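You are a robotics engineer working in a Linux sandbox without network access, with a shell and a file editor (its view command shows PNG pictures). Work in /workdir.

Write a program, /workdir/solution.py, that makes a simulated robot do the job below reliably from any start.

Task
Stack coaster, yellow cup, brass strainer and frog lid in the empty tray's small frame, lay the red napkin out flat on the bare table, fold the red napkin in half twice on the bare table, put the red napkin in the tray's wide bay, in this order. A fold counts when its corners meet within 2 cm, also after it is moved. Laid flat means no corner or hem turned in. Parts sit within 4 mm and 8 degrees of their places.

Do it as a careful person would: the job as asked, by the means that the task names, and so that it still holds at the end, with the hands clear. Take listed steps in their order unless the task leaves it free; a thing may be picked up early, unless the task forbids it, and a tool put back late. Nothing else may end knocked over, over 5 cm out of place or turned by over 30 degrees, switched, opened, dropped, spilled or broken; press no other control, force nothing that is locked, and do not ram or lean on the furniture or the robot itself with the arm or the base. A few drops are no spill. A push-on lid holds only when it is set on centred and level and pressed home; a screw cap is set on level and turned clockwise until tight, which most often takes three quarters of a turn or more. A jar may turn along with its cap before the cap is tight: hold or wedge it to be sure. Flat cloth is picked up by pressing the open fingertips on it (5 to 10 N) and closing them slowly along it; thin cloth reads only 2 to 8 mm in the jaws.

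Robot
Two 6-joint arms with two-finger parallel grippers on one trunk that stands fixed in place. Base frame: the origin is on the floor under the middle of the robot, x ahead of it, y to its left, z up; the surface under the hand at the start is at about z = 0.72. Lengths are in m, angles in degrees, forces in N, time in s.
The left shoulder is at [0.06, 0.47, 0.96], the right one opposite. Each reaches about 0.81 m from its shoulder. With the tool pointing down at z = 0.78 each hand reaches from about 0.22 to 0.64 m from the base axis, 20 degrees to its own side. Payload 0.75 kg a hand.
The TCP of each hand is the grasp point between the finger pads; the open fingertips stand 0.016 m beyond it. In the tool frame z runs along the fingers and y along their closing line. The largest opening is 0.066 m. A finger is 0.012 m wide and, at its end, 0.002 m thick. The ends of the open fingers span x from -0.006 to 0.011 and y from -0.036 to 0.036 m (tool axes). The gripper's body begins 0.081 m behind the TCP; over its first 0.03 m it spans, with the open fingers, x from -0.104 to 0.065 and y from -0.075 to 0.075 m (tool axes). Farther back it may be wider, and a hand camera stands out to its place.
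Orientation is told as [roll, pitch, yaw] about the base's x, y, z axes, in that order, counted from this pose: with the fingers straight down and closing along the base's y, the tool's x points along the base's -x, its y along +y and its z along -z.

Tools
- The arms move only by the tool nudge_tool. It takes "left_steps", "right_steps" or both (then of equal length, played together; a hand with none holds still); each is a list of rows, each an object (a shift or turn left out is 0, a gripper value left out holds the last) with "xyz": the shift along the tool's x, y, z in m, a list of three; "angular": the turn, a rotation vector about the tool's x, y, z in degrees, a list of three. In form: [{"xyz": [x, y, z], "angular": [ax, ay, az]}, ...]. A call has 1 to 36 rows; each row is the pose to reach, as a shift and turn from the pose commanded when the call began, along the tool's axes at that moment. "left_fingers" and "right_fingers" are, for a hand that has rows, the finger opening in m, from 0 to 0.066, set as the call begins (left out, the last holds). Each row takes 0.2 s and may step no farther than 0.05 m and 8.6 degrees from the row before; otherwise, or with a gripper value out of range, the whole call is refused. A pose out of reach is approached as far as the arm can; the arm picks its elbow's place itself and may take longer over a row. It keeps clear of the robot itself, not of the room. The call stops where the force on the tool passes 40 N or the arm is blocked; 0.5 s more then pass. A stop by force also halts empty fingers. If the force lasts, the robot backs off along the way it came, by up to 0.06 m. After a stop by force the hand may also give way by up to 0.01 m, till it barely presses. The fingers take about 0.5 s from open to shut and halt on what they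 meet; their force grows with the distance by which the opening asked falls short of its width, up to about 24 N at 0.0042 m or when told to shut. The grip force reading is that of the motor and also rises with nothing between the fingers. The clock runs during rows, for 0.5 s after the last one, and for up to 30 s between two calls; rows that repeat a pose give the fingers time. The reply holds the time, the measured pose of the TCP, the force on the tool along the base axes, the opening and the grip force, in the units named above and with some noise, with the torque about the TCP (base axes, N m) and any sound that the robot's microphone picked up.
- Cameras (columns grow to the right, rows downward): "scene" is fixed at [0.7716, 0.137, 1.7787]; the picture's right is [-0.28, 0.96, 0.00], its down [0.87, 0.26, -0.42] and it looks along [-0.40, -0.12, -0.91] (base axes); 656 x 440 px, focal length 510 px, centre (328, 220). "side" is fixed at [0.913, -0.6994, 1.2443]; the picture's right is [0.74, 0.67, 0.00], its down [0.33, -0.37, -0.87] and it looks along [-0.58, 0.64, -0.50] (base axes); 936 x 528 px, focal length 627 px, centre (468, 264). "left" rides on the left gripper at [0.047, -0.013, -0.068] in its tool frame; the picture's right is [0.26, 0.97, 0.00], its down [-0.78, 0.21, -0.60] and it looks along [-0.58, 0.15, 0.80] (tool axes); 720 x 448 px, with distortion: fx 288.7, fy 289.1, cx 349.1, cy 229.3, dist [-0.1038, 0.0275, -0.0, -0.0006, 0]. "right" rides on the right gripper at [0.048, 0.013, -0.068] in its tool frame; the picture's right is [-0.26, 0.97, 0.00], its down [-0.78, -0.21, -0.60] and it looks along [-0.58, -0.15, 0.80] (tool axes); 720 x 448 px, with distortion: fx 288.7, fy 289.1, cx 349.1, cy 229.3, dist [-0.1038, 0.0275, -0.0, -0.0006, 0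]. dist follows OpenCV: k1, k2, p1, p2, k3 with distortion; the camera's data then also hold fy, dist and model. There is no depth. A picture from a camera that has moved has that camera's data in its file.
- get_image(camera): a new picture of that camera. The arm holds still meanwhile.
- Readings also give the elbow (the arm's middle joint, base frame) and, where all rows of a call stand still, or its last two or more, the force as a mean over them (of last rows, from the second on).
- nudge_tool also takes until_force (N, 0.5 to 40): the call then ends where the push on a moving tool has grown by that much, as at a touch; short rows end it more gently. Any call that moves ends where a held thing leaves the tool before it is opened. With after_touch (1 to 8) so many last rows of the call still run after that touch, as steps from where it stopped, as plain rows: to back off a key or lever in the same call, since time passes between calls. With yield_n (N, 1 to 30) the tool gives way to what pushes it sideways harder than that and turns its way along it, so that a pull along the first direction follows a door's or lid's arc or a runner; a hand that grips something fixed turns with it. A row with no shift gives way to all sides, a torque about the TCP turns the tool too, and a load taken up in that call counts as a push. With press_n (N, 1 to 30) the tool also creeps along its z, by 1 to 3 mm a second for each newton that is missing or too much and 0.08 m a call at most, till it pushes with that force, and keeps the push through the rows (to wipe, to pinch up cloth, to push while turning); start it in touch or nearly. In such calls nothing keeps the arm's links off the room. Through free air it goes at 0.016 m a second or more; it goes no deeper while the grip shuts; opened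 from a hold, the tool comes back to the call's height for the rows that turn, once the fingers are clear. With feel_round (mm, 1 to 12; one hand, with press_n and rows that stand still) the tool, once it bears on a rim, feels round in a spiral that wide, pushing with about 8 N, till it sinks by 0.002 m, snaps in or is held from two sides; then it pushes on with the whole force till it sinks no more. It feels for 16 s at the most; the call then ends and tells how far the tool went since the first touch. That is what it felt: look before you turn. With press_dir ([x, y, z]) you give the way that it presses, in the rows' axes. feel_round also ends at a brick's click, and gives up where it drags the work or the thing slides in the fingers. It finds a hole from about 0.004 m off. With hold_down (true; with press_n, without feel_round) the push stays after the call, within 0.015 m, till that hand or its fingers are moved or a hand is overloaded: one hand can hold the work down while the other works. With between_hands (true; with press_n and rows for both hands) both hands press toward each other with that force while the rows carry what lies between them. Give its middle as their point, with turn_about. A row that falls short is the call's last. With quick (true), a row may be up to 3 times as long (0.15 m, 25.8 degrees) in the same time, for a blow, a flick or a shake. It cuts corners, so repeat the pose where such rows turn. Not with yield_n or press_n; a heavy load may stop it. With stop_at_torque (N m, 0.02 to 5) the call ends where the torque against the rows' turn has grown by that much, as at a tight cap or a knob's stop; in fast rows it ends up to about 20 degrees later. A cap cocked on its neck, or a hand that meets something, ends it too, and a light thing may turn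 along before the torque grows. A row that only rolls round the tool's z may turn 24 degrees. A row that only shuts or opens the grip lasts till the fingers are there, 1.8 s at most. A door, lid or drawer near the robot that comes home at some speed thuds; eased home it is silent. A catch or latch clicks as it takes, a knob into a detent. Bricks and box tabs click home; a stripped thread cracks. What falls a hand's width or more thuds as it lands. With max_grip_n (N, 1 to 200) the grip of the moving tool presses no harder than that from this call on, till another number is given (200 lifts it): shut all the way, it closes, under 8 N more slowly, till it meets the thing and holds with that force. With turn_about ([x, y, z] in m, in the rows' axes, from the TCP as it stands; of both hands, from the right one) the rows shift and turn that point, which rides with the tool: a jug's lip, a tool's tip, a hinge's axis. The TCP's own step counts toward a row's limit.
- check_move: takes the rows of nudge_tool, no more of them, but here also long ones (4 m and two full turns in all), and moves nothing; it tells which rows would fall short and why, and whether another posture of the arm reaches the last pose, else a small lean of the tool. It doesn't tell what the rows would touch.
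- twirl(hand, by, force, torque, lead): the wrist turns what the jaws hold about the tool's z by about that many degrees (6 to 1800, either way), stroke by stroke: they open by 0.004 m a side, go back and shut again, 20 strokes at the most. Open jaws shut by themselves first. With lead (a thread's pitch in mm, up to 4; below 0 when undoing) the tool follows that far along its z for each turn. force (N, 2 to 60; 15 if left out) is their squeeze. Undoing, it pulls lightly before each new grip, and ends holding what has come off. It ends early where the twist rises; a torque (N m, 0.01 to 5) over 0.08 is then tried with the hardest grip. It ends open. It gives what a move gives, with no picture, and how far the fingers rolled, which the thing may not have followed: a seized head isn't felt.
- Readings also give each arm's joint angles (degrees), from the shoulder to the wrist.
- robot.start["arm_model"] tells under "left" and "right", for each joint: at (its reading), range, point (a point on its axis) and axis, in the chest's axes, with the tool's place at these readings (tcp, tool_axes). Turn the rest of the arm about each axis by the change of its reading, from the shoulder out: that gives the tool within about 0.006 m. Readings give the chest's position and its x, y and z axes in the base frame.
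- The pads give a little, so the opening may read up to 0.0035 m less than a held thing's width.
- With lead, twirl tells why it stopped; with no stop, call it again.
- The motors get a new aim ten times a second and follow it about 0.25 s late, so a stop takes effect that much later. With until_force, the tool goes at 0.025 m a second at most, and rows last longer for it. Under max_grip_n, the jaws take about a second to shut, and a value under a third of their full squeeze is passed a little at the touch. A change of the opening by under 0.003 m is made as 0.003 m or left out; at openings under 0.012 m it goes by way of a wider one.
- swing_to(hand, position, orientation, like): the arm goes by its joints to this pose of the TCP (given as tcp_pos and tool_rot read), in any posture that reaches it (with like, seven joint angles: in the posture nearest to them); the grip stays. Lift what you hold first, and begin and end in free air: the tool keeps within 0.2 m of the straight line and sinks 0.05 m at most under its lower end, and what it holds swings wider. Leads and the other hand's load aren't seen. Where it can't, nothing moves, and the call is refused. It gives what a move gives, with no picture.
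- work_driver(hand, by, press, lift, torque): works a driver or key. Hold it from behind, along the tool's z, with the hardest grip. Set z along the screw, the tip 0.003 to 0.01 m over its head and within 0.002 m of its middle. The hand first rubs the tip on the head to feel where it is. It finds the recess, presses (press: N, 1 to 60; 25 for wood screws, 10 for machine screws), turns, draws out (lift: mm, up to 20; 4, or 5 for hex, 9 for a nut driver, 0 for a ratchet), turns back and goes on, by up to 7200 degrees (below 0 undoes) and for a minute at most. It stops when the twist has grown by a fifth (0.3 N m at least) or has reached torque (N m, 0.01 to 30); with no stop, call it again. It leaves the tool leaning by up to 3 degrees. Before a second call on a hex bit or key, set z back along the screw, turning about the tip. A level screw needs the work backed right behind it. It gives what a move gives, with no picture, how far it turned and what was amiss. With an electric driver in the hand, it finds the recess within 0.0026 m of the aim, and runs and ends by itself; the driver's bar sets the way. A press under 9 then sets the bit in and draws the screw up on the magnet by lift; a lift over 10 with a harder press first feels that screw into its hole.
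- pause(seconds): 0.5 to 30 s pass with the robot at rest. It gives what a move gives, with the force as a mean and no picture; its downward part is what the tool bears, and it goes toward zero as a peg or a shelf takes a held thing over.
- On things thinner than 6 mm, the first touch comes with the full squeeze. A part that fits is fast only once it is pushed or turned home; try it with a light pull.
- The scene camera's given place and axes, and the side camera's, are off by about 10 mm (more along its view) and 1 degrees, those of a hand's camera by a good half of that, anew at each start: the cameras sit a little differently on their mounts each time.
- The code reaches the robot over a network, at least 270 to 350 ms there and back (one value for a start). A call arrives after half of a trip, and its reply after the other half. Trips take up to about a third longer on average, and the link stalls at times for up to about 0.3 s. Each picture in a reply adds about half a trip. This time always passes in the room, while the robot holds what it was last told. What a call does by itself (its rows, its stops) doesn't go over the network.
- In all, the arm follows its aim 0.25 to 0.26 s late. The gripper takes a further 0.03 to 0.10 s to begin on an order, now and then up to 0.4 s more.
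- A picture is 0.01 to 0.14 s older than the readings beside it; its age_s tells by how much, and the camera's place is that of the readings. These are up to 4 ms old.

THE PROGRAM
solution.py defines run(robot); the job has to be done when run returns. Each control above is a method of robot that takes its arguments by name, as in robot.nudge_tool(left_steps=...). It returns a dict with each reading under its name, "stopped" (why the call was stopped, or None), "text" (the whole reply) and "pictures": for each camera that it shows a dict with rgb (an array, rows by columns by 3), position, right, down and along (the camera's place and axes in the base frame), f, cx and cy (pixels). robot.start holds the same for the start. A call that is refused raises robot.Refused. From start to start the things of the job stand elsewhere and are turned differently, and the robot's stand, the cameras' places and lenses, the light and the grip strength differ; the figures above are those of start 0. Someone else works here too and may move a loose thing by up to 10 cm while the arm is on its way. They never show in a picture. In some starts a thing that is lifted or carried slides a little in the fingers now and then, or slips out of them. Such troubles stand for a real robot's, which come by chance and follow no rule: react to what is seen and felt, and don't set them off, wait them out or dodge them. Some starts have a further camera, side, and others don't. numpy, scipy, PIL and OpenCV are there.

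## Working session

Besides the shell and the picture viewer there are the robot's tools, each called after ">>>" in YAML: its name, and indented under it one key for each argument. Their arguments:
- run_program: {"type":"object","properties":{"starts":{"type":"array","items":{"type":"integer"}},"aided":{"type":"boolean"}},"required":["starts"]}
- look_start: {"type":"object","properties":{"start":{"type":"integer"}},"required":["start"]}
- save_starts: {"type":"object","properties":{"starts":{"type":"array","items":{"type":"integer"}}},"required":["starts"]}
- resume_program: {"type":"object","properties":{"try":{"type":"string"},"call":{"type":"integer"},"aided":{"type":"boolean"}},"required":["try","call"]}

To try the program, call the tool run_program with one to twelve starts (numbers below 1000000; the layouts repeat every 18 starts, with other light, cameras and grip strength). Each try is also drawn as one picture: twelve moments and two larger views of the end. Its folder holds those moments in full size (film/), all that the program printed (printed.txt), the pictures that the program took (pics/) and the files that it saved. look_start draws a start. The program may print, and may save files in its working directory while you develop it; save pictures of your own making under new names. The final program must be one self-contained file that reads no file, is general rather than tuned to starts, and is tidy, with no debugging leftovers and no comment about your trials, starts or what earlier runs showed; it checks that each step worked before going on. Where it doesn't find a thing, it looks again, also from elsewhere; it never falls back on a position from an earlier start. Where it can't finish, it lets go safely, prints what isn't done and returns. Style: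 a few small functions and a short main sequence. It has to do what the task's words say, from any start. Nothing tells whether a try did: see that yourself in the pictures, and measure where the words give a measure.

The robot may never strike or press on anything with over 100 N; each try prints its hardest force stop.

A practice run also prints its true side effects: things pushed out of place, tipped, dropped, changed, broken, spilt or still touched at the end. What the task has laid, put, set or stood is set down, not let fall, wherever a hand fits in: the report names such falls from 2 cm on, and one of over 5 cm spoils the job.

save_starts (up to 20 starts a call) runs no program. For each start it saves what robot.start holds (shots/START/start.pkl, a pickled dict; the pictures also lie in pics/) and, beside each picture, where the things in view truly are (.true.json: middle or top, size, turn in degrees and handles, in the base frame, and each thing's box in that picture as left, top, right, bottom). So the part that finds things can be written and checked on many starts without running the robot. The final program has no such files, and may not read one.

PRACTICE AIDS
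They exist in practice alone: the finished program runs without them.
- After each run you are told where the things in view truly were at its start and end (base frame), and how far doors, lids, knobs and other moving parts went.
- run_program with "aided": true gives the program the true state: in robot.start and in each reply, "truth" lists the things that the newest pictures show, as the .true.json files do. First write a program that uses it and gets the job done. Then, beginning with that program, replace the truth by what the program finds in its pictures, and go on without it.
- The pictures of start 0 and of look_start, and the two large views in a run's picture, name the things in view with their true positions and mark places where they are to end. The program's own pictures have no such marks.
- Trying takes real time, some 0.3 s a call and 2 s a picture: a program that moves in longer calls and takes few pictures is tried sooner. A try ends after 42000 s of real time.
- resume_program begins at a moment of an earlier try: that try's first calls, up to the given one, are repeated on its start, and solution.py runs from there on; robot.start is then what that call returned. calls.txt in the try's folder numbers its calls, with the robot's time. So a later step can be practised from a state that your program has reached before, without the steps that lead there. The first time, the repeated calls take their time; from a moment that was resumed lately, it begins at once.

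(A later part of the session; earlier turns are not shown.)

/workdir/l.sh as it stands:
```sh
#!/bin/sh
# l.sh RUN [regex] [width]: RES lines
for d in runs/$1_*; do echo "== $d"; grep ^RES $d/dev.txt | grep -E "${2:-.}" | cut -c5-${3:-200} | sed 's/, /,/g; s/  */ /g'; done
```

```bash
cd /workdir; cat src/a_base.py src/b1_room.py src/b2_robot.py; cat b.sh; cat dev/x44.py dev/log3.py dev/var.py
```

```text
"""Stacks a guest tea set in its tray, then lays out, folds and stows the napkin.

The scene camera finds things and checks each step; the hand cameras calibrate the arms
and measure close up. A hand's pose is that of the point between its fingertips.
Lengths are in metres and angles in degrees unless a comment says otherwise.
"""
import copy
from collections import namedtuple
from contextlib import suppress
from functools import partial
from itertools import permutations, product, takewhile

import cv2
import numpy as np
from scipy import ndimage
from scipy.optimize import least_squares
from scipy.spatial.transform import Rotation

TABLE = 0.72                 # height of the table top
TIP = 0.016                  # fingertips beyond the TCP
OPEN = 0.066                 # largest finger opening
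UP = np.array([0.0, 0.0, 1.0])


class Trouble(Exception):
    """A step that could not be done."""


# ---------------------------------------------------------------- geometry

def turn(vector):
    """Rotation matrix of a rotation vector in radians."""
    return cv2.Rodrigues(np.asarray(vector, float))[0]


def frame(rotation=np.eye(3), position=(0, 0, 0)):
    pose = np.eye(4)
    pose[:3, :3], pose[:3, 3] = rotation, position
    return pose


def level(position, yaw=0.0):
    return frame(turn(UP * np.radians(yaw)), position)


def hand_pose(tip, yaw=0.0, lean=0.0):
    """Fingers down, closing across the heading yaw and leaning toward it."""
    return level(tip, yaw) @ frame(turn([0, -np.radians(lean), 0]) @ np.diag([-1.0, 1, -1]))


def aimed(target, yaw, lean, away):
    """A hand pose at a distance from the target, which then shows clear of the fingers in its camera."""
    return hand_pose(target, yaw, lean) @ frame(position=[0.3 * away - 0.014, 0, -away])


def shifted(pose, by):
    return frame(position=by) @ pose


def nudged(pose, change):
    """The pose after a shift and a turn (radians) about its own origin."""
    return frame(turn(change[3:]) @ pose[:3, :3], pose[:3, 3] + change[:3])


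def tilted(pose, yaw, tilt):
    """The hand with its fingers swung toward a heading."""
    return nudged(pose, np.r_[0, 0, 0, -toward(yaw + 90) * np.radians(tilt)])


def apply(pose, points):
    return np.asarray(points) @ pose[:3, :3].T + pose[:3, 3]


def gap(a, b):
    """Shift and rotation vector (radians) from pose a to pose b, in base axes."""
    return b[:3, 3] - a[:3, 3], Rotation.from_matrix(b[:3, :3] @ a[:3, :3].T).as_rotvec()


def between(a, b, share):
    shift, spin = gap(a, b)
    return frame(turn(spin * share) @ a[:3, :3], a[:3, 3] + shift * share)


def norm(v):
    return np.linalg.norm(v, axis=-1)


def dot(a, b):
    return np.sum(a * b, axis=-1)


def unit(v):
    return v / (norm(v)[..., None] + 1e-12)


def heading(v):
    return np.degrees(np.arctan2(v[1], v[0]))


def toward(yaw):
    return np.array([np.cos(np.radians(yaw)), np.sin(np.radians(yaw)), 0.0])


def wrap(angle, period=360):
    return (angle + period / 2) % period - period / 2


def at_height(point, height):
    return np.array([point[0], point[1], TABLE + height])


# ---------------------------------------------------------------- keeping clear

def hand_balls():
    """Balls that enclose a hand, fingers first: x, y, z and radius in its frame, and the side it opens to."""
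    fingers = [(0, side * r / 2, -back, r, side) for back, r in ((.03, .009), (.055, .015), (.08, .021))
               for side in (-1, 1)]
    rail = [(x, y, -.11, .017, 0) for x in (-.015, .015) for y in (-.06, -.03, 0, .03, .06)]
    camera = [(x, y, -.093, .016, 0) for x in (.04, .053) for y in (-.012, .012)]
    rest = [(-.05, 0, -.125, .025, 0), (-.085, 0, -.125, .028, 0), (-.085, 0, -.15, .025, 0),
            (0, 0, -.15, .04, 0), (0, 0, -.19, .04, 0)]
    return np.array(fingers + rail + camera + rest)


class Room:
    """What the arms must keep clear of, and how far poses fail to."""

    BALLS = hand_balls()
    RADII = np.r_[BALLS[:, 3], [.04] * 5]
    MARGIN = 0.007

    def __init__(self):
        self.boxes, self.edge = {}, None
        self.put("platform", [-.04, 0, .81], [.218, .62, .05])

    def put(self, name, middle, half, yaw=0.0):
        self.boxes[name] = (level(middle, yaw), np.array(half))

    def top_near(self, point, radius):
        """The height of the tallest thing on the table within a radius of a point."""
        return max([TABLE] + [pose[2, 3] + half[2] for pose, half in self.boxes.values() if norm(
            np.maximum(np.abs((point - pose[:3, 3]) @ pose[:3, :2]) - half[:2], 0)) <= radius])

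    def bare(self, points, margin):
        """Whether all points lie on the bare table, with a margin to its edge and to the things on it."""
        return all(point[0] > self.edge + margin and self.top_near(point, margin) == TABLE for point in points)

    def arm_strain(self, arm, poses, width, stretch=0):
        """For a stack of poses: the centres of the arm's balls, and by how much each limit is passed."""
        elbow, wrist, angles = arm.posture(poses)
        local = self.BALLS[:, :3] + np.outer(self.BALLS[:, 4], [0, width / 2, 0])
        hand = np.einsum("nij,kj->nki", poses[:, :3, :3], local) + poses[:, None, :3, 3]
        balls = np.hstack([hand, wrist[:, None] + (elbow - wrist)[:, None] * np.linspace(0, 1, 5)[:, None]])
        span = norm(wrist - arm.shoulder)[:, None]
        down, aside = angles[:, 1:2] * np.cos(np.radians(angles[:, :1])), angles[:, 1:2] * np.sin(np.radians(angles[:, :1]))
        over = [span - 0.57 - stretch, 0.2 - span, (np.abs(angles[:, 1:]) - [118, 162]) / 500, (29 - down - np.hypot(aside, 10)) / 500,
                (TABLE + self.MARGIN + self.RADII - balls[..., 2])[:, 6:]]
        for pose, half in self.boxes.values():
            beyond = np.abs((balls - pose[:3, 3]) @ pose[:3, :3]) - half
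            over.append(self.RADII + self.MARGIN - norm(np.maximum(beyond, 0)) - np.minimum(beyond.max(-1), 0))
        return balls, np.hstack(over)

    def strain(self, poses, widths, moving):
        """By how much the moving arms pass each limit, for stacks of poses of one or both arms."""
        parts = [self.arm_strain(arm, poses[arm], widths[arm]) for arm in poses]
        over = [part[1] for arm, part in zip(poses, parts) if arm in moving]
        if len(parts) == 2:
            apart = norm(parts[0][0][:, :, None] - parts[1][0][:, None]) - self.RADII - self.RADII[:, None]
            over.append((3 * self.MARGIN - apart.min(-1)) / 2)
        return np.maximum(np.hstack(over), 0)

    def ease(self, goals, widths, give, change=None):
        """Poses near the goals that pass no limit, the change that leads to them and the strain left.

        give tells, for each arm that may yield, how readily it does: the shift, then the turns
        about its heading, its closing line and the vertical.
        """
        scale = np.concatenate([np.r_[[g[0]] * 3, np.radians(g[1:])] for g in give.values()])
        last = np.zeros(len(scale)) if change is None else change
        change, probes = last, np.vstack([np.zeros(len(scale)), np.eye(len(scale)) * 0.01])

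        def varied(changes):
            poses = {arm: np.repeat(goal[None], len(changes), 0) for arm, goal in goals.items()}
            for arm, part in zip(give, np.split(changes * scale, len(give), 1)):
                axes = level([0, 0, 0], heading(goals[arm][:3, 1]) - 90)[:3, :3]
                tilt, spin = (Rotation.from_rotvec(part[:, 3:] * share @ axes.T) for share in ([1, 1, 0], [0, 0, 1]))
                poses[arm][:, :3, :3] = (spin * tilt).as_matrix() @ goals[arm][:3, :3]
                poses[arm][:, :3, 3] += part[:, :3]
            return poses

        for count in range(50):
            over = self.strain(varied(change + probes), widths, give) / 0.001
            slope = (over[1:] - over[0]) / 0.01
            step = np.linalg.solve(slope @ slope.T + np.eye(len(scale)), -slope @ over[0] - change + 0.5 * last)
            if norm(step) < 0.01:
                break
            change = change + step / max(1, norm(step) / (0.7 * 0.9 ** count))
        poses = varied(change[None])
        return {arm: poses[arm][0] for arm in give}, change, self.strain(poses, widths, give).max()


# ---------------------------------------------------------------- the robot

# How readily a hand yields, as Room.ease takes it.
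FREE = (0.01, 15, 15, 15)    # empty, in the air
HELD = (0, 15, 20, 15)       # with cloth in its fingers
LEVEL = (0, 0, 15, 4)        # both fingertips at one height


class Arm:
    """Kinematics of one arm, with its lag and the errors that its readings do not show."""

    JOINTS = [0, 1, 3, 4, 5, 6]
    # Spread of the errors: joint zeros (radians), base shift, camera shift and turn.
    SPREAD = np.array([.012, .008, .008, .04, .04, .05] + [.006] * 3 + [.004] * 3 + [.008] * 3)
    # How far friction lets each joint trail its command.
    PLAY = np.radians([.15, .65, .42, .1, .12, .1])

    def __init__(self, side, start):
        model, chest = start["arm_model"][side], np.array(start["chest position"])
        self.side = side
        self.zero = np.radians(model["at"])[self.JOINTS]
        self.limits = np.radians(model["range"])[self.JOINTS]
        self.points = np.array(model["point"])[self.JOINTS] + chest
        self.axes = unit(np.array(model["axis"])[self.JOINTS])
        tool = Rotation.from_matrix(np.array(model["tool_axes"]).T).as_matrix()
        self.tool = frame(tool, model["tcp"] + chest) @ frame(position=UP * TIP)
        self.shoulder = self.points[1]
        self.error, self.wood = np.zeros(len(self.SPREAD)), None
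        self.floor = 0.0             # how high the fingertips seem to be when they touch the table
        self.note(start)
        self.play = np.zeros(6)
        self.take_stock()

    def note(self, reply):
        angles = Rotation.from_euler("xyz", reply[self.side + "_tool_rot"], degrees=True)
        tcp = frame(angles.as_matrix() @ np.diag([-1.0, 1, -1]), reply[self.side + "_tcp_pos"])
        self.read = tcp @ frame(position=UP * TIP)
        self.joints = self.solve(self.read, np.radians(reply[self.side + "_joint angles"])[self.JOINTS])[0]
        self.width = reply[self.side + "_grip_width"]

    def take_stock(self):
        """Counts what the hand has missed so far as done, so that the next move makes up for it."""
        self.sent = self.chain(self.joints + self.play)[0]

    def chain(self, joints):
        """The hand's pose, and a point and the axis of each joint."""
        pose, points, axes = np.eye(4), [], []
        for point, axis, angle in zip(self.points, self.axes, joints - self.zero):
            points.append(apply(pose, point))
            axes.append(pose[:3, :3] @ axis)
            spin = turn(axis * angle)
            pose = pose @ frame(spin, point - spin @ point)
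        return pose @ self.tool, np.array(points), np.array(axes)

    def solve(self, pose, joints):
        """Joint angles near the given ones for a pose, and how far they miss it."""
        for _ in range(25):
            now, points, axes = self.chain(joints)
            miss = np.concatenate(gap(now, pose))
            if norm(miss) < 2e-5:
                break
            slope = np.hstack([np.cross(axes, now[:3, 3] - points), axes]).T
            step = slope.T @ np.linalg.solve(slope @ slope.T + 1e-4 * np.eye(6), miss)
            joints = np.clip(joints + step / max(1, 2 * norm(step)), *self.limits.T)
        return joints, norm(miss)

    def posture(self, poses):
        """For a stack of hand poses: elbows, wrists, and the wrist's swing, bend and roll in degrees."""
        fingers = poses[:, :3, 2]
        wrist = poses[:, :3, 3] - 0.216 * fingers
        span = norm(wrist - self.shoulder)[:, None]
        out = (wrist - self.shoulder) / span
        hinge = unit(np.cross(UP, out))
        along = (span ** 2 + 0.306 ** 2 - 0.3 ** 2) / (2 * span)
        elbow = self.shoulder + out * along + np.cross(out, hinge) * np.sqrt(np.maximum(0.306 ** 2 - along ** 2, 0))
        fore = unit(wrist - elbow)
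        axis = unit(np.cross(fore, fingers))
        swing, roll, flat = (np.arctan2(dot(np.cross(a, b), about), dot(a, b)) for a, b, about in (
            (hinge, axis, fore), (axis, poses[:, :3, 1], fingers), (hinge, poses[:, :3, 1], fingers)))
        bend = np.arccos(np.clip(dot(fore, fingers), -1, 1))
        return elbow, wrist, np.degrees([swing, bend, flat + wrap(roll - flat, 2 * np.pi)]).T

    def halfway(self, a, b):
        """A pose between two, on the way round that the wrist can roll."""
        outward = np.array([heading(pose[:3, 3] - self.shoulder) for pose in (a, b)])
        first, last = outward + wrap([heading(pose[:3, 1]) - 90 for pose in (a, b)] - outward)
        half = np.r_[0, 0, 0, UP * np.radians(last - first) / 2]
        return between(nudged(a, half), nudged(b, -half), 0.5)

    def true_pose(self, joints, error):
        return shifted(self.chain(joints + error[:6])[0], error[6:9])

    @property
    def pose(self):
        return self.true_pose(self.joints, self.error)

    @property
    def tip(self):
        return self.pose[:3, 3]

    def pressing(self, force):
        """The options that make a call press straight down."""
        return {"press_n": force, "press_dir": (-self.pose[2, :3]).tolist()}

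    def outline(self):
        """Centres and radii of balls that cover the whole arm."""
        elbow, wrist, _ = self.posture(self.pose[None])
        links = np.vstack([np.linspace(wrist[0], elbow[0], 12), np.linspace(elbow[0], self.shoulder, 10)])
        hand = Room.BALLS[:, :3] + np.outer(Room.BALLS[:, 4], [0, self.width / 2, 0])
        tips = [(0, side * self.width / 2, -back) for side in (-1, 1) for back in (.005, .017, .042)]
        return (np.vstack([apply(self.pose, np.vstack([hand, tips])), links]),
                np.r_[Room.BALLS[:, 3], [.005, .007, .012] * 2, [.03] * 12, [.045] * 10])

    def lead(self, poses):
        """Commands that take the hand truly through the poses, each with the joints' share of play."""
        joints, anchor, play, last, out = self.joints, self.joints, self.play, self.sent, []
        for pose in poses:
            joints = self.solve(shifted(pose, -self.error[6:9]), joints + self.error[:6])[0] - self.error[:6]
            moved = np.abs(joints - anchor) > 0.001
            play = np.where(moved, self.PLAY * np.sign(joints - anchor), play)
            anchor = np.where(moved, joints, anchor)
            command = self.chain(anchor + play)[0]
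            shift, spin = gap(last, command)
            last = between(last, command, 1 / max(1, norm(shift) / 0.046, norm(spin) / 0.11))
            out.append((last, play))
        return out

    def row(self, command):
        """The step from the last command to this one, as nudge_tool takes it."""
        step = frame(position=UP * TIP) @ np.linalg.inv(self.sent) @ command @ frame(position=-UP * TIP)
        return {"xyz": step[:3, 3].tolist(),
                "angular": Rotation.from_matrix(step[:3, :3]).as_rotvec(degrees=True).tolist()}


class Rig:
    """Both arms and the cameras."""

    def __init__(self, robot):
        self.robot = robot
        self.left, self.right = Arm("left", robot.start), Arm("right", robot.start)
        self.arms = (self.left, self.right)
        self.room, self.stand = Room(), Stand()

    def look(self, arm=None):
        """A new picture from a hand's camera, or else from the scene camera."""
        mount = arm or self.stand
        picture = self.robot.get_image(camera=mount.side)["pictures"][mount.side]
        return View(picture, mount, [other for other in self.arms if other is not arm])

    def strain(self, stations):
        """By how much both hands would pass their limits at these stations, all in all."""
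        poses = {arm: np.array([station[arm] for station in stations]) for arm in self.arms}
        return norm(self.room.strain(poses, {arm: arm.width for arm in self.arms}, self.arms).max(0))

    def ease(self, stations, give, grip=None):
        """The stations, changed so as to keep clear and in reach, and the worst strain that is left."""
        eased, change, worst = [], None, 0.0
        widths = {arm: arm.width if grip is None or arm not in stations[0] else grip for arm in self.arms}
        for goals in stations:
            poses, change, strain = self.room.ease(now(self.arms) | goals, widths, {arm: give for arm in goals}, change)
            eased.append(poses)
            worst = max(worst, strain)
        return eased, worst

    def steer(self, *stations, give=HELD, **options):
        """A move on which the hands turn aside as far as they must, and pass by a station that stops them."""
        way = fill([now(stations[0]), *stations], 0.04, 12)
        way, strain = self.ease(way, give, options.get("grip"))
        if strain > Room.MARGIN:
            raise Trouble("no clear way for the arms")
        for attempt in range(3):
            if self.move(*way, **options):
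                return True
            reached = np.argmin([sum(norm(arm.tip - goal[:3, 3]) for arm, goal in goals.items()) for goals in way])
            way = way[reached + 2:] or way[-1:]
        return False

    def travel(self, goals, over=0.13, give=FREE, speed=0.17, **options):
        """Takes the hands up to a height over the table, across and down to their goals."""
        def raised(pose):
            return shifted(pose, UP * max(0, TABLE + over - pose[2, 3]))

        first, last = ({arm: raised(poses[arm]) for arm in goals} for poses in (now(goals), goals))
        halfway = {arm: arm.halfway(first[arm], last[arm]) for arm in goals}
        return self.steer(first, halfway, last, goals, give=give, speed=speed, **options)

    def move(self, *stations, speed=0.14, grip=None, free=True, **options):
        """Takes the hands through stations, each a pose for every moving arm. True unless stopped.

        What a free move misses, the next one makes up for; not so where a touch may hold it back.
        """
        arms = list(stations[0])
        dense = fill([now(arms), *stations], 0.2 * speed, 5.0)
        plans = {arm: arm.lead([station[arm] for station in dense]) for arm in arms}
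        for first in range(0, len(dense), 27):
            part = {arm: plan[first:first + 27] for arm, plan in plans.items()}
            if not self.send({arm: [arm.row(pose) for pose, _ in plan] for arm, plan in part.items()}, grip, options):
                return False
            for arm, plan in part.items():
                arm.sent, arm.play = plan[-1]
        for arm in arms:
            if free:
                arm.take_stock()
        return True

    def send(self, rows, grip, options):
        call = dict(options)
        for arm in rows:
            call[arm.side + "_steps"] = rows[arm]
            if grip is not None:
                call[arm.side + "_fingers"] = float(grip)
        try:
            reply = self.robot.nudge_tool(**call)
        except self.robot.Refused as refusal:
            raise Trouble(f"a move was refused ({refusal})")
        short = bool(reply["stopped"]) or "out of reach" in reply["text"]
        for arm in self.arms:
            arm.note(reply)
            if reply["stopped"] or (arm in rows and (short or "press_n" in options)):
                arm.take_stock()
        return not short

    def lower(self, goals, hover=0.005, within=0.0012, point=(0, 0, 0)):
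        """Stops over the goals to correct what a point of the hand misses, then goes down. False if held up."""
        def off(arm):
            return norm(apply(arm.pose - goals[arm], point)[:2]) > within

        if not self.move(lifted(goals, hover), speed=0.045):
            return False
        for _ in range(4):
            if arms := list(filter(off, goals)):
                self.move({arm: shifted(goals[arm], UP * (arm.tip[2] - goals[arm][2, 3] - .0005)) for arm in arms})
        return self.move(goals, speed=0.02, free=False) and all(arm.tip[2] < goals[arm][2, 3] + .004 for arm in goals)

    def stay(self, arms, rows=1, grip=None, **options):
        self.send({arm: [{"xyz": [0, 0, 0]}] * rows for arm in arms}, grip, options)
        for arm in arms:
            arm.take_stock()

    def press(self, arm, force, rows, grip=None, **options):
        self.stay([arm], rows, grip, **arm.pressing(force), **options)


def now(arms):
    return {arm: arm.pose for arm in arms}


def lifted(poses, height):
    return {arm: shifted(pose, UP * height) for arm, pose in poses.items()}


def fill(stations, shift, spin):
    """The stations after the first, with more between them so that no step exceeds shift or spin."""
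    dense = []
    for last, goals in zip(stations, stations[1:]):
        gaps = [gap(last[arm], goals[arm]) for arm in goals]
        count = max(1, int(np.ceil(max(max(norm(s) / shift, np.degrees(norm(r)) / spin) for s, r in gaps))))
        dense += [{arm: between(last[arm], goals[arm], (k + 1) / count) for arm in goals} for k in range(count)]
    return dense
#!/bin/sh
cd /workdir; rm -rf tmp/lock; mkdir tmp/lock; ./build.sh dev/st.py dev/pt.py dev/log3.py dev/var.py dev/x44.py "$@"
def run(robot):
    P.update(popq() if robot.start['t']>1 else variant(robot)); log('RES P',P)
    R,rig,tag,X=begin(robot,P.get('force')); HAS.update(rig=rig,o1=X.get('o1'))
    try:
        if tag is None:
            survey(rig)
            for p in PARTS: stack(rig,p)
            park(rig); rig.look(); log('RES final',[trel(p)[:2] for p in PARTS]); sv('stacked'); tag='stacked'
        if tag in('stacked','laid'): lay_out(rig); fold_once(rig); tag='t1'
        if tag=='t1':
            if not overview(rig).fills(.283,.143,.035): raise Trouble('F1')
            fold_again(rig)
            if not overview(rig).fills(.145,.14,.04): raise Trouble('F2')
        try: stow(rig)
        finally: look_over(rig); h_stow(0,rig)
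    except Trouble as e: log('RES Trouble',e); tc()
    except Exception: log('RES Error',traceback.format_exc()[-600:])
    dump(R)
def h_draw(r,rig,heap,site): c=tc(); log('RES heap',mm(c-site),tn())
wrapfn('draw_out',h_draw)
def rectof(o):
    (_,wh,a)=cv2.minAreaRect(o.rim[:,:2].astype(np.float32)); c=o.corners(); return mm(sorted(wh)),round(wrap(a,90)),round(o.area/wh[0]/wh[1],2),mm(norm(c-np.roll(c,1,0)))
_lo=look_over
def look_over(rig): HAS['view']=_lo(rig); return HAS['view']
def h_over(r,rig,h=None):
    HAS['ol']=r; log('RES  overview',round(r.area,4),*rectof(r),tn())
wrapfn('overview',h_over)
def h_close(r,rig,a,tip,inward):
    c=tc(False); log('RES  close',a.side[0],r and (nearest(c,r[0]),mm(r[0]-c[nearest(c,r[0])]),round(inward),round(r[1]),round(r[2])))
wrapfn('close_up',h_close)
def h_sweep(r,rig,a,g):
    c=tc(); log('RES  sweep',r,a.side[0],a.width,show(g),mm(a.tip-g[:3,3]),[mm((p-a.tip)@a.pose[:3,:3]) for p in c if norm(p-a.tip)<.05])
wrapfn('sweep',h_sweep)
def h_str(r,rig,k): c=tc(); log('RES  straight',r and (mm(r[0]-k[0])[:2],round(k[1]),round(r[1]),round(r[2])),mm([norm(c[1]-c[2])]),rig.right.width)
wrapfn('straighten',h_str)
def h_spread(r,rig,site,half): c=tc(); log('RES  spread',*sides(c),mm(c[:,2]-TABLE),tn(),half,[a.width for a in rig.arms])
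wrapfn('spread',h_spread)
def h_trail(r,rig,site): log('RES  curled',r)
wrapfn('trails_curled',h_trail)
def sv(t,**X):
    save(HAS['rig'],t,o1=HAS.get('o1'),**X)
    if P.get('stop')==t: raise Trouble('stop')
def h_lay(r,rig):
    r=HAS['ol'].corners(); c=tc(False); o=[nearest(c,p) for p in r]; HAS['o1']=[o[k] for k in (0,3,1,2)]; c=c[o]
    log('RES laid',o,mm(norm(c-np.roll(c,1,0))),mm(norm(c-np.roll(c,2,0))[:2]),mm(c[:,2]-TABLE),tn()); shot()
TOPS=[]
def top(view,mid,h=.003,r=.16):
    x,y=np.meshgrid(np.arange(r,-r,-r/150),np.arange(r,-r,-r/150),indexing='ij'); pts=np.dstack([x+mid[0],y+mid[1],0*x+TABLE+h])
    im=sample(view.rgb,view.project(pts)).copy(); TOPS.append(im); cv2.imwrite(f'top{len(TOPS):02d}.png',im[...,::-1])
def shot(): top(HAS['view'],HAS['ol'].middle)
def mtilt(a): return round(float(np.degrees(np.arcsin(a.pose[2,1]))),1)
def DBG(n,*a):
    rig=HAS['rig']
    if n=='before':
        goals,w=a; ax=unit(goals[rig.left][:3,1]*[1,1,0]); HAS['ax']=ax=ax*np.sign(ax[0]+ax[1]); c=HAS['c0']=tc(); L,R_=rig.arms; HAS['tl']={x:[mtilt(x)] for x in rig.arms}
        HAS['own']=own=(L,L,R_,R_) if abs(ax[0])>.7 else [max(rig.arms,key=lambda x:goals[x][0,3])]*4; log('RES  before',mm([(c[i]-goals[x][:3,3])@ax for i,x in zip(HAS['o1'],own)]))
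    if n=='stage':
        for x in rig.arms: HAS['tl'][x].append(mtilt(x))
        log('RES   st',[mm((x.tip-g[:3,3])@g[:3,:2]) for x,g in a[0].items()])
    if n=='land': log('RES   land',a[0].side[0],mm((a[0].tip-a[1][:3,3])@a[1][:3,:3]),mtilt(a[0]))
    if n=='drawn': log('RES  drawn',a[0].side[0],mm(a[1]))
    if n=='grips': log('RES  grips',a[0],mm([a[1],norm(a[2][0]-a[2][1])]))
    if n=='down': HAS['end']=a[0]; c=tc()[HAS['o1']]; log('RES  down',a[0][:2].round(3),mm((c[1::2]-c[::2])[:,:2]),mm([norm(rig.left.tip-rig.right.tip)]),[show(x.pose) for x in rig.arms],[x.width for x in rig.arms])
def h_f1(r,rig):
    c=tc(); o=HAS['o1']; log('RES F1',r,'T-B left',mm(c[o[1]]-c[o[0]]),'right',mm(c[o[3]]-c[o[2]])); shot()
def h_pl(r,rig,goals,*_):
    c=tc(); ax=HAS['ax']; o=HAS['o1']; log('RES  tilts',*HAS['tl'].values())
    log('RES pinch',[round(a.width*1000,1) for a in rig.arms],'hand',mm([(a.tip-g[:3,3])@ax for a,g in goals.items()]),'moved',mm((c-HAS['c0'])[o]@ax),'now',mm([(c[i]-x.tip)@ax for i,x in zip(o,HAS['own'])]))
wrapfn('pinch_line',h_pl)
_DBG=DBG
def EU(end,p): return mm(np.asarray(p)@end.axes.T)
def O4(c): o=HAS['o1']; return c[[o[0],o[1],o[3],o[2]]]   # bottom to top in the packet
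def held_idx(end): return slice(2,4) if end.side>0 else slice(0,4)
def pics(rig,*arms):
    if P.get('pics',1):
        for a in arms: SPY[0].get_image(camera=a.side)
def DBG(n,*a):
    rig=HAS['rig']; _DBG(n,*a)
    if n=='end': end=a[0]; c=HAS['c0']=O4(tc()); log('RES end',end.side,mm(end.corner[:2]),round(end.yaw),EU(end,c-end.corner))
    if n=='pressed': log('RES  pressed',a[0].side[0],mm((a[0].tip-a[1][:3,3])@a[1][:3,:3]),mtilt(a[0]))
    if n=='release': c=tc(); rig.look(a[0]); log('RES  release',show(a[0].pose),mm([a[0].tip[2]-TABLE]),inhand(a[0],c[nearest(c,a[0].tip)]),*sides(c))
    if n=='hang':
        c=tc()[HAS['o1']]; h=np.array([rig.left.tip]*2+[rig.right.tip]*2); rig.look(rig.left)
        log('RES  hang T-B',mm((c[1::2]-c[::2])[:,:2]),'y',mm((c-h)[:,1]),'x',mm((c-h)[:,0]),'z',mm(c[:,2]-TABLE),mm([norm(h[0]-h[2])]))
    if n=='closing': pics(rig,a[0])
    if n=='crease': log('RES  crease',EU(a[0],a[1]-a[0].corner)[:2])
    if n=='pinched': end,A=a; c=O4(tc()); log('RES  pinched',A.width,show(A.pose),EU(end,A.tip-end.corner),'moved',EU(end,(c-HAS['c0'])[held_idx(end)]))
    if n=='sight': end,s=a; c=O4(tc(False)); log('RES  sight',s is not None and (EU(end,s-end.corner)[:2],[EU(end,p-s) for p in c if norm(p-s)<.05]))
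    if n=='slide': end,B=a; c=O4(tc()); log('RES  slide',show(B.pose),jj(B),EU(end,lowtip(B)-end.corner),EU(end,c[held_idx(end)]-end.corner)); pics(rig,B)
    if n=='far':
        far=a[0]; c=O4(tc()); o=far.corner; log('RES  far',mm(o[:2]),'c',EU(far,c-o),'tips',[EU(far,x.tip-o) for x in rig.arms],[show(x.pose) for x in rig.arms],[x.width for x in rig.arms])
    if n=='off': c=O4(tc()); o=at_height(c[:2].mean(0),0); log('RES  off',mm(o[:2]),mm(c-o),'tip',mm(a[0].tip-o))
    if n=='carry':
        c=O4(tc()); L=rig.left; log('RES  carry',a[0],L.width,show(L.pose),mm(L.tip-TRAY.place),[inhand(L,p) for p in c])
        if P.get('pics',1): SPY[0].get_image(camera='scene')
    if n=='taken':
        end,r=a; B=rig.arms[::end.side][1]; c=O4(tc()); pics(rig,B); log('RES  taken',r,[x.width for x in rig.arms],[inhand(B,p) for p in c[2 if end.side>0 else 0:]],r and mm([*end.bite[:2],end.span,end.ear]))
    if n=='hem': c=tc(False); log('RES  hem',a[0] and [(nearest(c,t[0]),int(1000*norm(t[0]-c[nearest(c,t[0])]))) for t in a[0].values()],mm((c-lay_site(rig.room))[:,:2]))
def h_room(r,rig): log('RES room',fin(tc()),mm(tc(False).mean(0)-TRAY.place))
wrapfn('make_room',h_room)
def h_drag(r,rig,p,by): log('RES  tow',mm(p[:2]),mm(by[:2]),mm(tc()[:,:2]))
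wrapfn('tow',h_drag)
def fin(c): c=O4(c); return f"3D {wide(c)} xy {wide(c*[1,1,0])} {mm(c-at_height(c.mean(0),0))}"
def h_f2(r,rig): log('RES F2',r,fin(tc())); shot()
def h_stow(r,rig):
    top(HAS['view'],apply(TRAY.pose,[0,.02,0]),.01); c=tc(); t=SPY[0].T['red napkin']; g=(TRAY.place-tfoot(TRAY))*[1,1,0]; bay=apply(TRAY.pose,[0,.044,0])
    b=(np.array(t['corners'])+g-bay)[:,:2]; log('RES STOW',fin(c),'box',mm(b.min(0)),mm(b.max(0)),tn())
def staged(name,hook,tag):
    wrapfn(name,hook); f=globals()[name]
    def g(rig,*a):
        r=f(rig,*a)
        sv(tag,args=a)
        return r
    globals()[name]=g
staged('lay_out',h_lay,'laid'); staged('fold_once',h_f1,'t1'); staged('fold_again',h_f2,'t2')
VAR=[dict(br=.015),dict(br=.018)]
def variant(robot):
    for k in range(999):
        try: os.mkdir(f'/workdir/tmp/lock/{k}'); break
        except FileExistsError: pass
    return dict(lay=8,pics=0,tilt=6)|VAR[k%len(VAR)]
```

```bash
cd /workdir; ./l.sh 217 'hem|close|sweep|straight|spread|tow|laid|Trouble|heap' 170 | head -230
```

```text
== runs/217_start186
heap [[109,170,6],[3,44,1],[142,-90,1],[215,68,4]] (0.43,0.763)
 hem [(1,3),(2,3)] [[109,169],[3,43],[142,-91],[215,67]]
 close r (2,[0,-2,2],95,98,89)
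 sweep True r 0.0014 hd-265 t10>95 [-4,3,-2] [[5,-4,-11]]
 straight ([-49,-18],10,-15,89) [259] 0.0014
 close l (1,[-1,-1,2],-15,-17,87)
 sweep True l 0.0019 hd-15 t0>0 [-3,-3,2] [[15,0,-1]]
 spread [264. 258. 270. 272.] [387. 365.] [3,8,15,4] (0.92,0.744) 0.121 [0.0019,0.0014]
laid [1,2,3,0] [266,265,271,273] [370,390] [2,8,4,3] (0.93,0.733)
state laid 257
 tow [405,-39] [0,-27] [[470,16],[463,14],[474,11],[449,10]]
== runs/217_start187
heap [[73,82,9],[110,-74,1],[188,-103,1],[163,100,1]] (0.35,0.769)
 hem [(1,69),(2,4)] [[73,80],[110,-76],[188,-105],[163,98]]
 close r (2,[-2,-3,2],117,120,91)
 sweep True r 0.0016 hd-243 t10>117 [0,0,-2] [[8,-3,-2]]
 straight None [124] 0.0014
 hem [(0,3),(1,54)] [[119,112],[135,-130],[195,-228],[233,-19]]
 close r (1,[-41,-31,2],24,22,129)
 sweep True r 0.0018 hd24 t10>24 [-1,0,-2] [[-42,9,6]]
 straight ([0,0],-61,-61,78) [108] 0.0018
 close l (0,[0,-1,-2],-61,-62,83)
 sweep True l 0.0014 hd-61 t5>-61 [-12,-5,-1] [[5,0,-22]]
 spread [225. 116. 264. 202.] [339. 199.] [29,1,1,1] (0.56,0.759) 0.121 [0.0014,0.0018]
 hem [(0,30),(1,66)] [[-14,116],[54,-91],[107,-195],[188,56]]
 close r (1,[-53,-35,2],14,11,110)
 sweep True r 0.0017 hd14 t10>14 [-1,1,-3] []
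 straight ([0,0],-52,-52,57) [119] 0.0017
 close l (0,[1,-3,-10],-52,2,12)
 sweep True l 0.0022 hd-52 t10>-52 [-4,-4,-1] [[18,-1,-23]]
 spread [237. 66. 268. 251.] [294. 210.] [28,1,1,4] (0.55,0.759) 0.10904894705794008 [0.0022,0.0017]
 hem [(0,29),(2,68)] [[-24,128],[83,-93],[70,-158],[229,57]]
 close r (2,[-62,27,2],48,44,69)
 sweep True r 0.0016 hd48 t10>48 [-2,-2,-3] []
 straight ([0,0],-25,-25,99) [71] 0.0016
 close l (0,[2,0,-13],-25,-30,25)
 sweep True l 0.002 hd-25 t15>-25 [-4,-4,-1] [[23,-1,-17]]
 spread [241. 64. 266. 264.] [298. 213.] [21,1,1,4] (0.56,0.757) 0.121 [0.0019,0.0014]
 hem [(0,30),(2,2)] [[-18,139],[64,-88],[51,-151],[230,46]]
 close r (2,[-1,-1,2],79,79,99)
 sweep True r 0.0014 hd79 t10>79 [4,-3,-3] [[5,0,-2]]
 straight ([0,0],-35,-35,98) [64] 0.0014
 close l (0,[3,0,-15],-35,-39,31)
 sweep True l 0.0019 hd-35 t10>-35 [-4,-4,-1] [[16,-1,-19]]
 spread [204. 185. 265. 259.] [259. 86.] [23,1,7,4] (0.4,0.75) 0.121 [0.0019,0.0013]
 hem [(0,29),(2,5)] [[-14,136],[137,-5],[-4,-125],[222,17]]
 close r (2,[0,0,-1],45,45,46)
 sweep True r 0.0014 hd45 t10>45 [-1,-1,-3] [[5,1,-9]]
 straight ([0,0],-42,-42,75) [184] 0.0014
 close l (0,[2,-2,-13],-42,-33,37)
 sweep True l 0.0019 hd-42 t10>-42 [-1,-1,-1] [[15,0,-16]]
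 spread [212. 198. 266. 264.] [260. 73.] [21,1,14,4] (0.41,0.753) 0.121 [0.0019,0.0014]
 hem [(0,16),(2,3)] [[-7,139],[152,-3],[-1,-133],[224,12]]
 close r (2,[1,-1,2],24,31,43)
 sweep True r 0.0014 hd24 t10>24 [-1,-2,-3] [[5,2,-3]]
 straight ([0,0],-44,-44,23) [198] 0.0014
 close l (0,[3,-4,-16],-44,-46,47)
 sweep True l 0.0019 hd-44 t10>-44 [8,2,0] [[22,-3,-25]]
 spread [216. 201. 261. 260.] [260. 64.] [29,1,8,4] (0.4,0.755) 0.121 [0.0019,0.0014]
lay_out Trouble the napkin does not lie flat
Trouble the napkin does not lie flat
== runs/217_start188
heap [[91,97,3],[11,-57,1],[159,-159,1],[202,12,5]] (0.41,0.753)
 hem [(1,7),(2,3)] [[91,96],[11,-58],[159,-160],[202,11]]
 close r (2,[3,1,2],97,100,89)
 sweep True r 0.0015 hd-263 t10>97 [1,-2,-2] [[10,2,-2]]
 straight ([-44,-25],25,-6,91) [258] 0.0015
 close l (1,[2,1,2],-6,-7,86)
 sweep True l 0.0017 hd-11 t25>-11 [2,1,-1] [[19,-5,-17]]
 spread [266. 259. 266. 273.] [388. 364.] [6,25,6,8] (0.9,0.745) 0.121 [0.0017,0.0015]
laid [1,2,3,0] [270,271,264,274] [376,387] [7,4,8,6] (0.94,0.732)
state laid 228
 tow [413,-48] [0,-21] [[484,27],[478,21],[489,24],[471,26]]
== runs/217_start189
heap [[73,101,1],[22,34,1],[135,-92,1],[156,133,1]] (0.35,0.762)
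 hem [(1,2),(2,4)] [[73,100],[22,33],[135,-93],[156,132]]
 close r (2,[-4,0,2],95,93,90)
 sweep True r 0.0015 hd-265 t10>95 [-3,0,-2] [[11,-4,-2]]
 straight None [226] 0.0013
 hem [(1,2),(2,21)] [[133,108],[-32,-20],[88,-207],[156,7]]
 tow [293,-132] [20,35] [[423,-1],[285,-70],[373,-323],[446,-102]]
 hem [(1,3),(2,3)] [[133,108],[-5,39],[83,-214],[156,7]]
 tow [370,-286] [-35,-20] [[441,-17],[262,-76],[336,-343],[441,-127]]
 hem [(1,3),(2,4)] [[151,100],[-28,41],[46,-226],[151,-10]]
 tow [291,-96] [20,35] [[462,-13],[287,-30],[305,-307],[441,-127]]
 hem [(1,3),(2,3)] [[172,104],[-3,87],[15,-190],[151,-10]]
 close r (2,[-4,1,2],65,61,85)
 sweep True r 0.0017 hd65 t0>0 [-4,2,0] [[6,-3,0]]
 straight ([0,0],-50,-50,90) [270] 0.0017
 close l (1,[-2,0,2],-50,-44,84)
 sweep True l 0.0019 hd-50 t30>-50 [-1,-2,-2] [[16,-6,-9]]
 spread [259. 256. 271. 271.] [383. 364.] [5,16,7,6] (0.9,0.74) 0.121 [0.0017,0.0015]
laid [1,2,3,0] [266,253,272,271] [370,381] [6,1,6,5] (0.92,0.734)
state laid 311
 tow [362,-50] [0,-117] [[421,-60],[437,-77],[452,-90],[394,-114]]
== runs/217_start190
heap [[94,150,5],[29,8,1],[160,-83,1],[178,118,1]] (0.35,0.758)
 hem [(1,5),(2,3)] [[94,150],[29,8],[160,-83],[178,118]]
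 close r (2,[3,-2,2],112,111,89)
 sweep True r 0.0015 hd-248 t10>112 [1,-1,-1] [[2,2,-10]]
 straight ([-37,-20],25,-8,90) [253] 0.0015
 close l (1,[1,-1,2],-8,-10,86)
 sweep True l 0.0021 hd-23 t30>-23 [-1,-2,1] [[22,-7,-9]]
 spread [266. 252. 266. 271.] [380. 367.] [8,22,16,1] (0.92,0.744) 0.121 [0.0021,0.0015]
laid [1,2,3,0] [266,268,269,273] [377,384] [3,8,1,8] (0.94,0.73)
state laid 238
 tow [386,-51] [0,-104] [[458,-58],[452,-63],[468,-66],[465,-63]]
== runs/217_start191
heap [[129,119,1],[55,-18,1],[164,-91,1],[224,100,7]] (0.31,0.775)
 hem [(1,3),(2,2)] [[129,121],[55,-16],[164,-89],[224,102]]
 close r (2,[-2,-2,2],108,106,91)
 sweep True r 0.0013 hd-257 t35>103 [3,-3,-2] [[4,-2,-11]]
 straight ([-45,-30],32,-3,88) [253] 0.0013
 close l (1,[-3,0,2],-3,-4,85)
 sweep True l 0.002 hd-3 t30>-3 [-2,-3,1] [[18,2,-13]]
 spread [258. 259. 262. 269.] [377. 364.] [5,23,22,4] (0.89,0.743) 0.121 [0.002,0.0013]
laid [1,2,3,0] [267,263,269,269] [368,387] [13,8,4,5] (0.92,0.738)
state laid 223
 tow [399,71] [0,-31] [[490,113],[485,94],[492,25],[503,50]]
Trouble the napkin has come unfolded
== runs/217_start192
heap [[121,183,31],[-21,-24,1],[249,-64,1],[208,145,8]] (0.63,0.755)
 hem [(1,2),(2,6)] [[121,183],[-21,-24],[249,-64],[208,145]]
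 tow [604,56] [-139,-80] [[532,266],[321,98],[486,-72],[615,144]]
 hem [(1,28),(2,6)] [[144,172],[-67,4],[98,-166],[227,50]]
 tow [360,100] [69,40] [[549,266],[379,150],[468,-64],[616,145]]
 hem [(1,3),(2,7)] [[161,172],[-9,56],[80,-158],[228,51]]
 close r (2,[-1,0,2],86,92,91)
 sweep True r 0.0014 hd86 t10>86 [2,1,-1] [[9,-3,-2]]
 straight ([-55,-2],-12,-36,95) [257] 0.0014
 close l (1,[-4,0,6],-36,-35,86)
 hem [(1,7),(2,14)] [[181,126],[-60,55],[-30,-184],[221,-94]]
 tow [354,126] [69,40] [[605,215],[408,201],[342,-46],[609,0]]
 hem [(2,0),(3,9)] [[217,121],[20,107],[-46,-140],[221,-94]]
 tow [366,-19] [35,20] [[616,214],[407,204],[385,-26],[606,-3]]
 hem [(2,2),(3,9)] [[228,120],[19,110],[-3,-120],[218,-97]]
 tow [564,5] [-69,-40] [[641,115],[413,211],[330,-20],[527,-56]]
 hem [(2,7),(3,8)] [[253,21],[25,117],[-58,-114],[139,-150]]
 tow [359,5] [69,40] [[660,122],[407,213],[403,12],[530,-60]]
lay_out Trouble the napkin does not lie flat
Trouble the napkin does not lie flat
== runs/217_start193
heap [[122,95,2],[34,40,1],[201,-52,1],[250,100,6]] (0.33,0.776)
 hem [(1,4),(2,4)] [[122,93],[34,38],[201,-54],[250,98]]
 close r (2,[-3,-1,2],125,127,90)
 sweep True r 0.0022 hd-265 t50>95 [-1,3,-1] [[14,0,-7]]
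 straight None [224] 0.0022
 hem [(1,3),(2,4)] [[145,127],[15,-30],[215,-184],[301,17]]
 close r (2,[-2,-1,1],102,102,55)
 sweep True r 0.0018 hd-258 t15>102 [2,-4,-2] [[14,-1,-4]]
 straight ([0,0],3,3,90) [253] 0.0018
 close l (1,[-1,0,2],3,1,87)
 sweep True l 0.002 hd3 t35>3 [0,-1,-2] [[18,3,-16]]
 spread [255. 267. 261. 278.] [385. 366.] [2,22,10,1] (0.9,0.742) 0.121 [0.0018,0.0015]
laid [1,2,3,0] [267,261,264,278] [373,384] [6,5,1,2] (0.93,0.732)
state laid 286
Trouble the napkin has come unfolded
== runs/217_start194
heap [[70,150,7],[13,-2,2],[169,-80,1],[146,140,0]] (0.42,0.765)
 hem [(1,1),(2,3)] [[70,149],[13,-3],[169,-81],[146,139]]
 close r (2,[-2,-2,2],112,112,91)
 sweep True r 0.0012 hd-253 t30>107 [0,-1,-1] [[5,-2,-10]]
 straight ([-33,-36],23,8,89) [246] 0.0012
 close l (1,[-2,-1,1],8,9,87)
 sweep True l 0.0018 hd8 t25>8 [-1,0,0] [[15,0,-3]]
 spread [265. 255. 265. 269.] [384. 362.] [3,12,19,1] (0.92,0.739) 0.121 [0.0018,0.0012]
laid [1,2,3,0] [266,261,271,270] [365,389] [1,9,1,3] (0.93,0.733)
state laid 195
== runs/217_start195
heap [[188,177,4],[10,60,1],[143,-80,1],[232,85,13]] (0.38,0.766)
 hem [(1,3),(2,5)] [[188,178],[10,61],[143,-79],[232,86]]
 close r (2,[-2,-1,2],104,104,90)
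 sweep True r 0.002 hd-256 t30>104 [1,-2,-2] [[14,1,-17]]
 straight ([-28,-16],-7,-19,92) [251] 0.0018
 close l (1,[0,-2,2],-19,-18,86)
 sweep True l 0.0018 hd-19 t30>-19 [-1,-5,-3] [[22,-6,-11]]
 spread [264. 254. 259. 268.] [380. 359.] [5,16,27,8] (0.87,0.747) 0.121 [0.0018,0.0018]
laid [1,2,3,0] [266,265,266,268] [367,386] [5,10,8,5] (0.91,0.732)
state laid 231
Trouble the napkin has come unfolded
== runs/217_start196
heap [[116,191,4],[13,20,1],[165,-78,1],[166,96,1]] (0.39,0.76)
 hem [(1,3),(2,6)] [[116,189],[13,18],[165,-80],[166,94]]
 close r (2,[-4,-3,2],107,104,91)
 sweep True r 0.0014 hd-253 t10>107 [0,0,-1] [[4,-5,-11]]
 straight ([-35,-16],16,-9,89) [256] 0.0014
 close l (1,[-2,0,2],-9,-6,86)
 sweep True l 0.0017 hd-9 t25>-9 [0,1,0] [[13,2,-18]]
 spread [259. 261. 240. 248.] [386. 323.] [7,27,17,27] (0.92,0.747) 0.121 [0.0017,0.0014]
 spread [259. 262. 244. 251.] [388. 328.] [6,25,16,29] (0.92,0.749) 0.121 [0.0017,0.0014]
laid [1,2,3,0] [274,266,248,253] [342,391] [7,8,29,6] (0.95,0.749)
state laid 227
 tow [389,-67] [0,-58] [[454,-20],[452,-36],[459,-27],[430,-64]]
== runs/217_start197
heap [[107,175,6],[24,-6,1],[115,-114,1],[244,62,1]] (0.46,0.761)
 hem [(1,4),(2,4)] [[107,175],[24,-6],[115,-114],[244,62]]
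 close r (2,[-4,-2,2],87,89,90)
 sweep True r 0.0014 hd87 t10>87 [-6,0,-1] [[8,-3,-1]]
 straight None [193] 0.0013
 hem [(1,2),(2,23)] [[135,121],[-44,-91],[62,-245],[267,-82]]
 tow [360,-210] [-20,35] [[424,122],[246,-87],[317,-214],[552,-93]]
 hem [(1,2),(2,2)] [[134,122],[-44,-87],[27,-214],[262,-93]]
 close r (2,[-3,-1,2],66,67,86)
 sweep True r 0.0014 hd66 t10>-114 [-4,1,-1] [[0,-2,0]]
 straight None [194] 0.0014
 hem [(2,3),(3,4)] [[105,21],[-109,-156],[-6,-330],[187,-213]]
 tow [274,-294] [0,200] [[428,109],[193,-25],[272,-132],[458,-145]]
 hem [(2,6),(3,3)] [[138,109],[-97,-25],[-18,-132],[168,-145]]
 close r (3,[-4,-3,2],122,125,90)
 sweep True r 0.0008 hd-238 t10>122 [-2,-2,-2] [[9,-5,-3]]
 straight ([-23,-36],77,31,86) [196] 0.0007
 close l (2,[-4,2,-5],31,31,81)
 hem [(2,6),(3,6)] [[258,-2],[-18,31],[-42,-163],[201,-244]]
 tow [280,-144] [0,80] [[549,-2],[272,29],[243,-70],[427,-244]]
 hem [(2,7),(3,3)] [[259,-2],[-18,29],[-47,-70],[137,-244]]
 tow [420,-209] [-20,35] [[549,-6],[271,29],[233,-68],[408,-209]]
lay_out Trouble the napkin does not lie flat
Trouble the napkin does not lie flat
```

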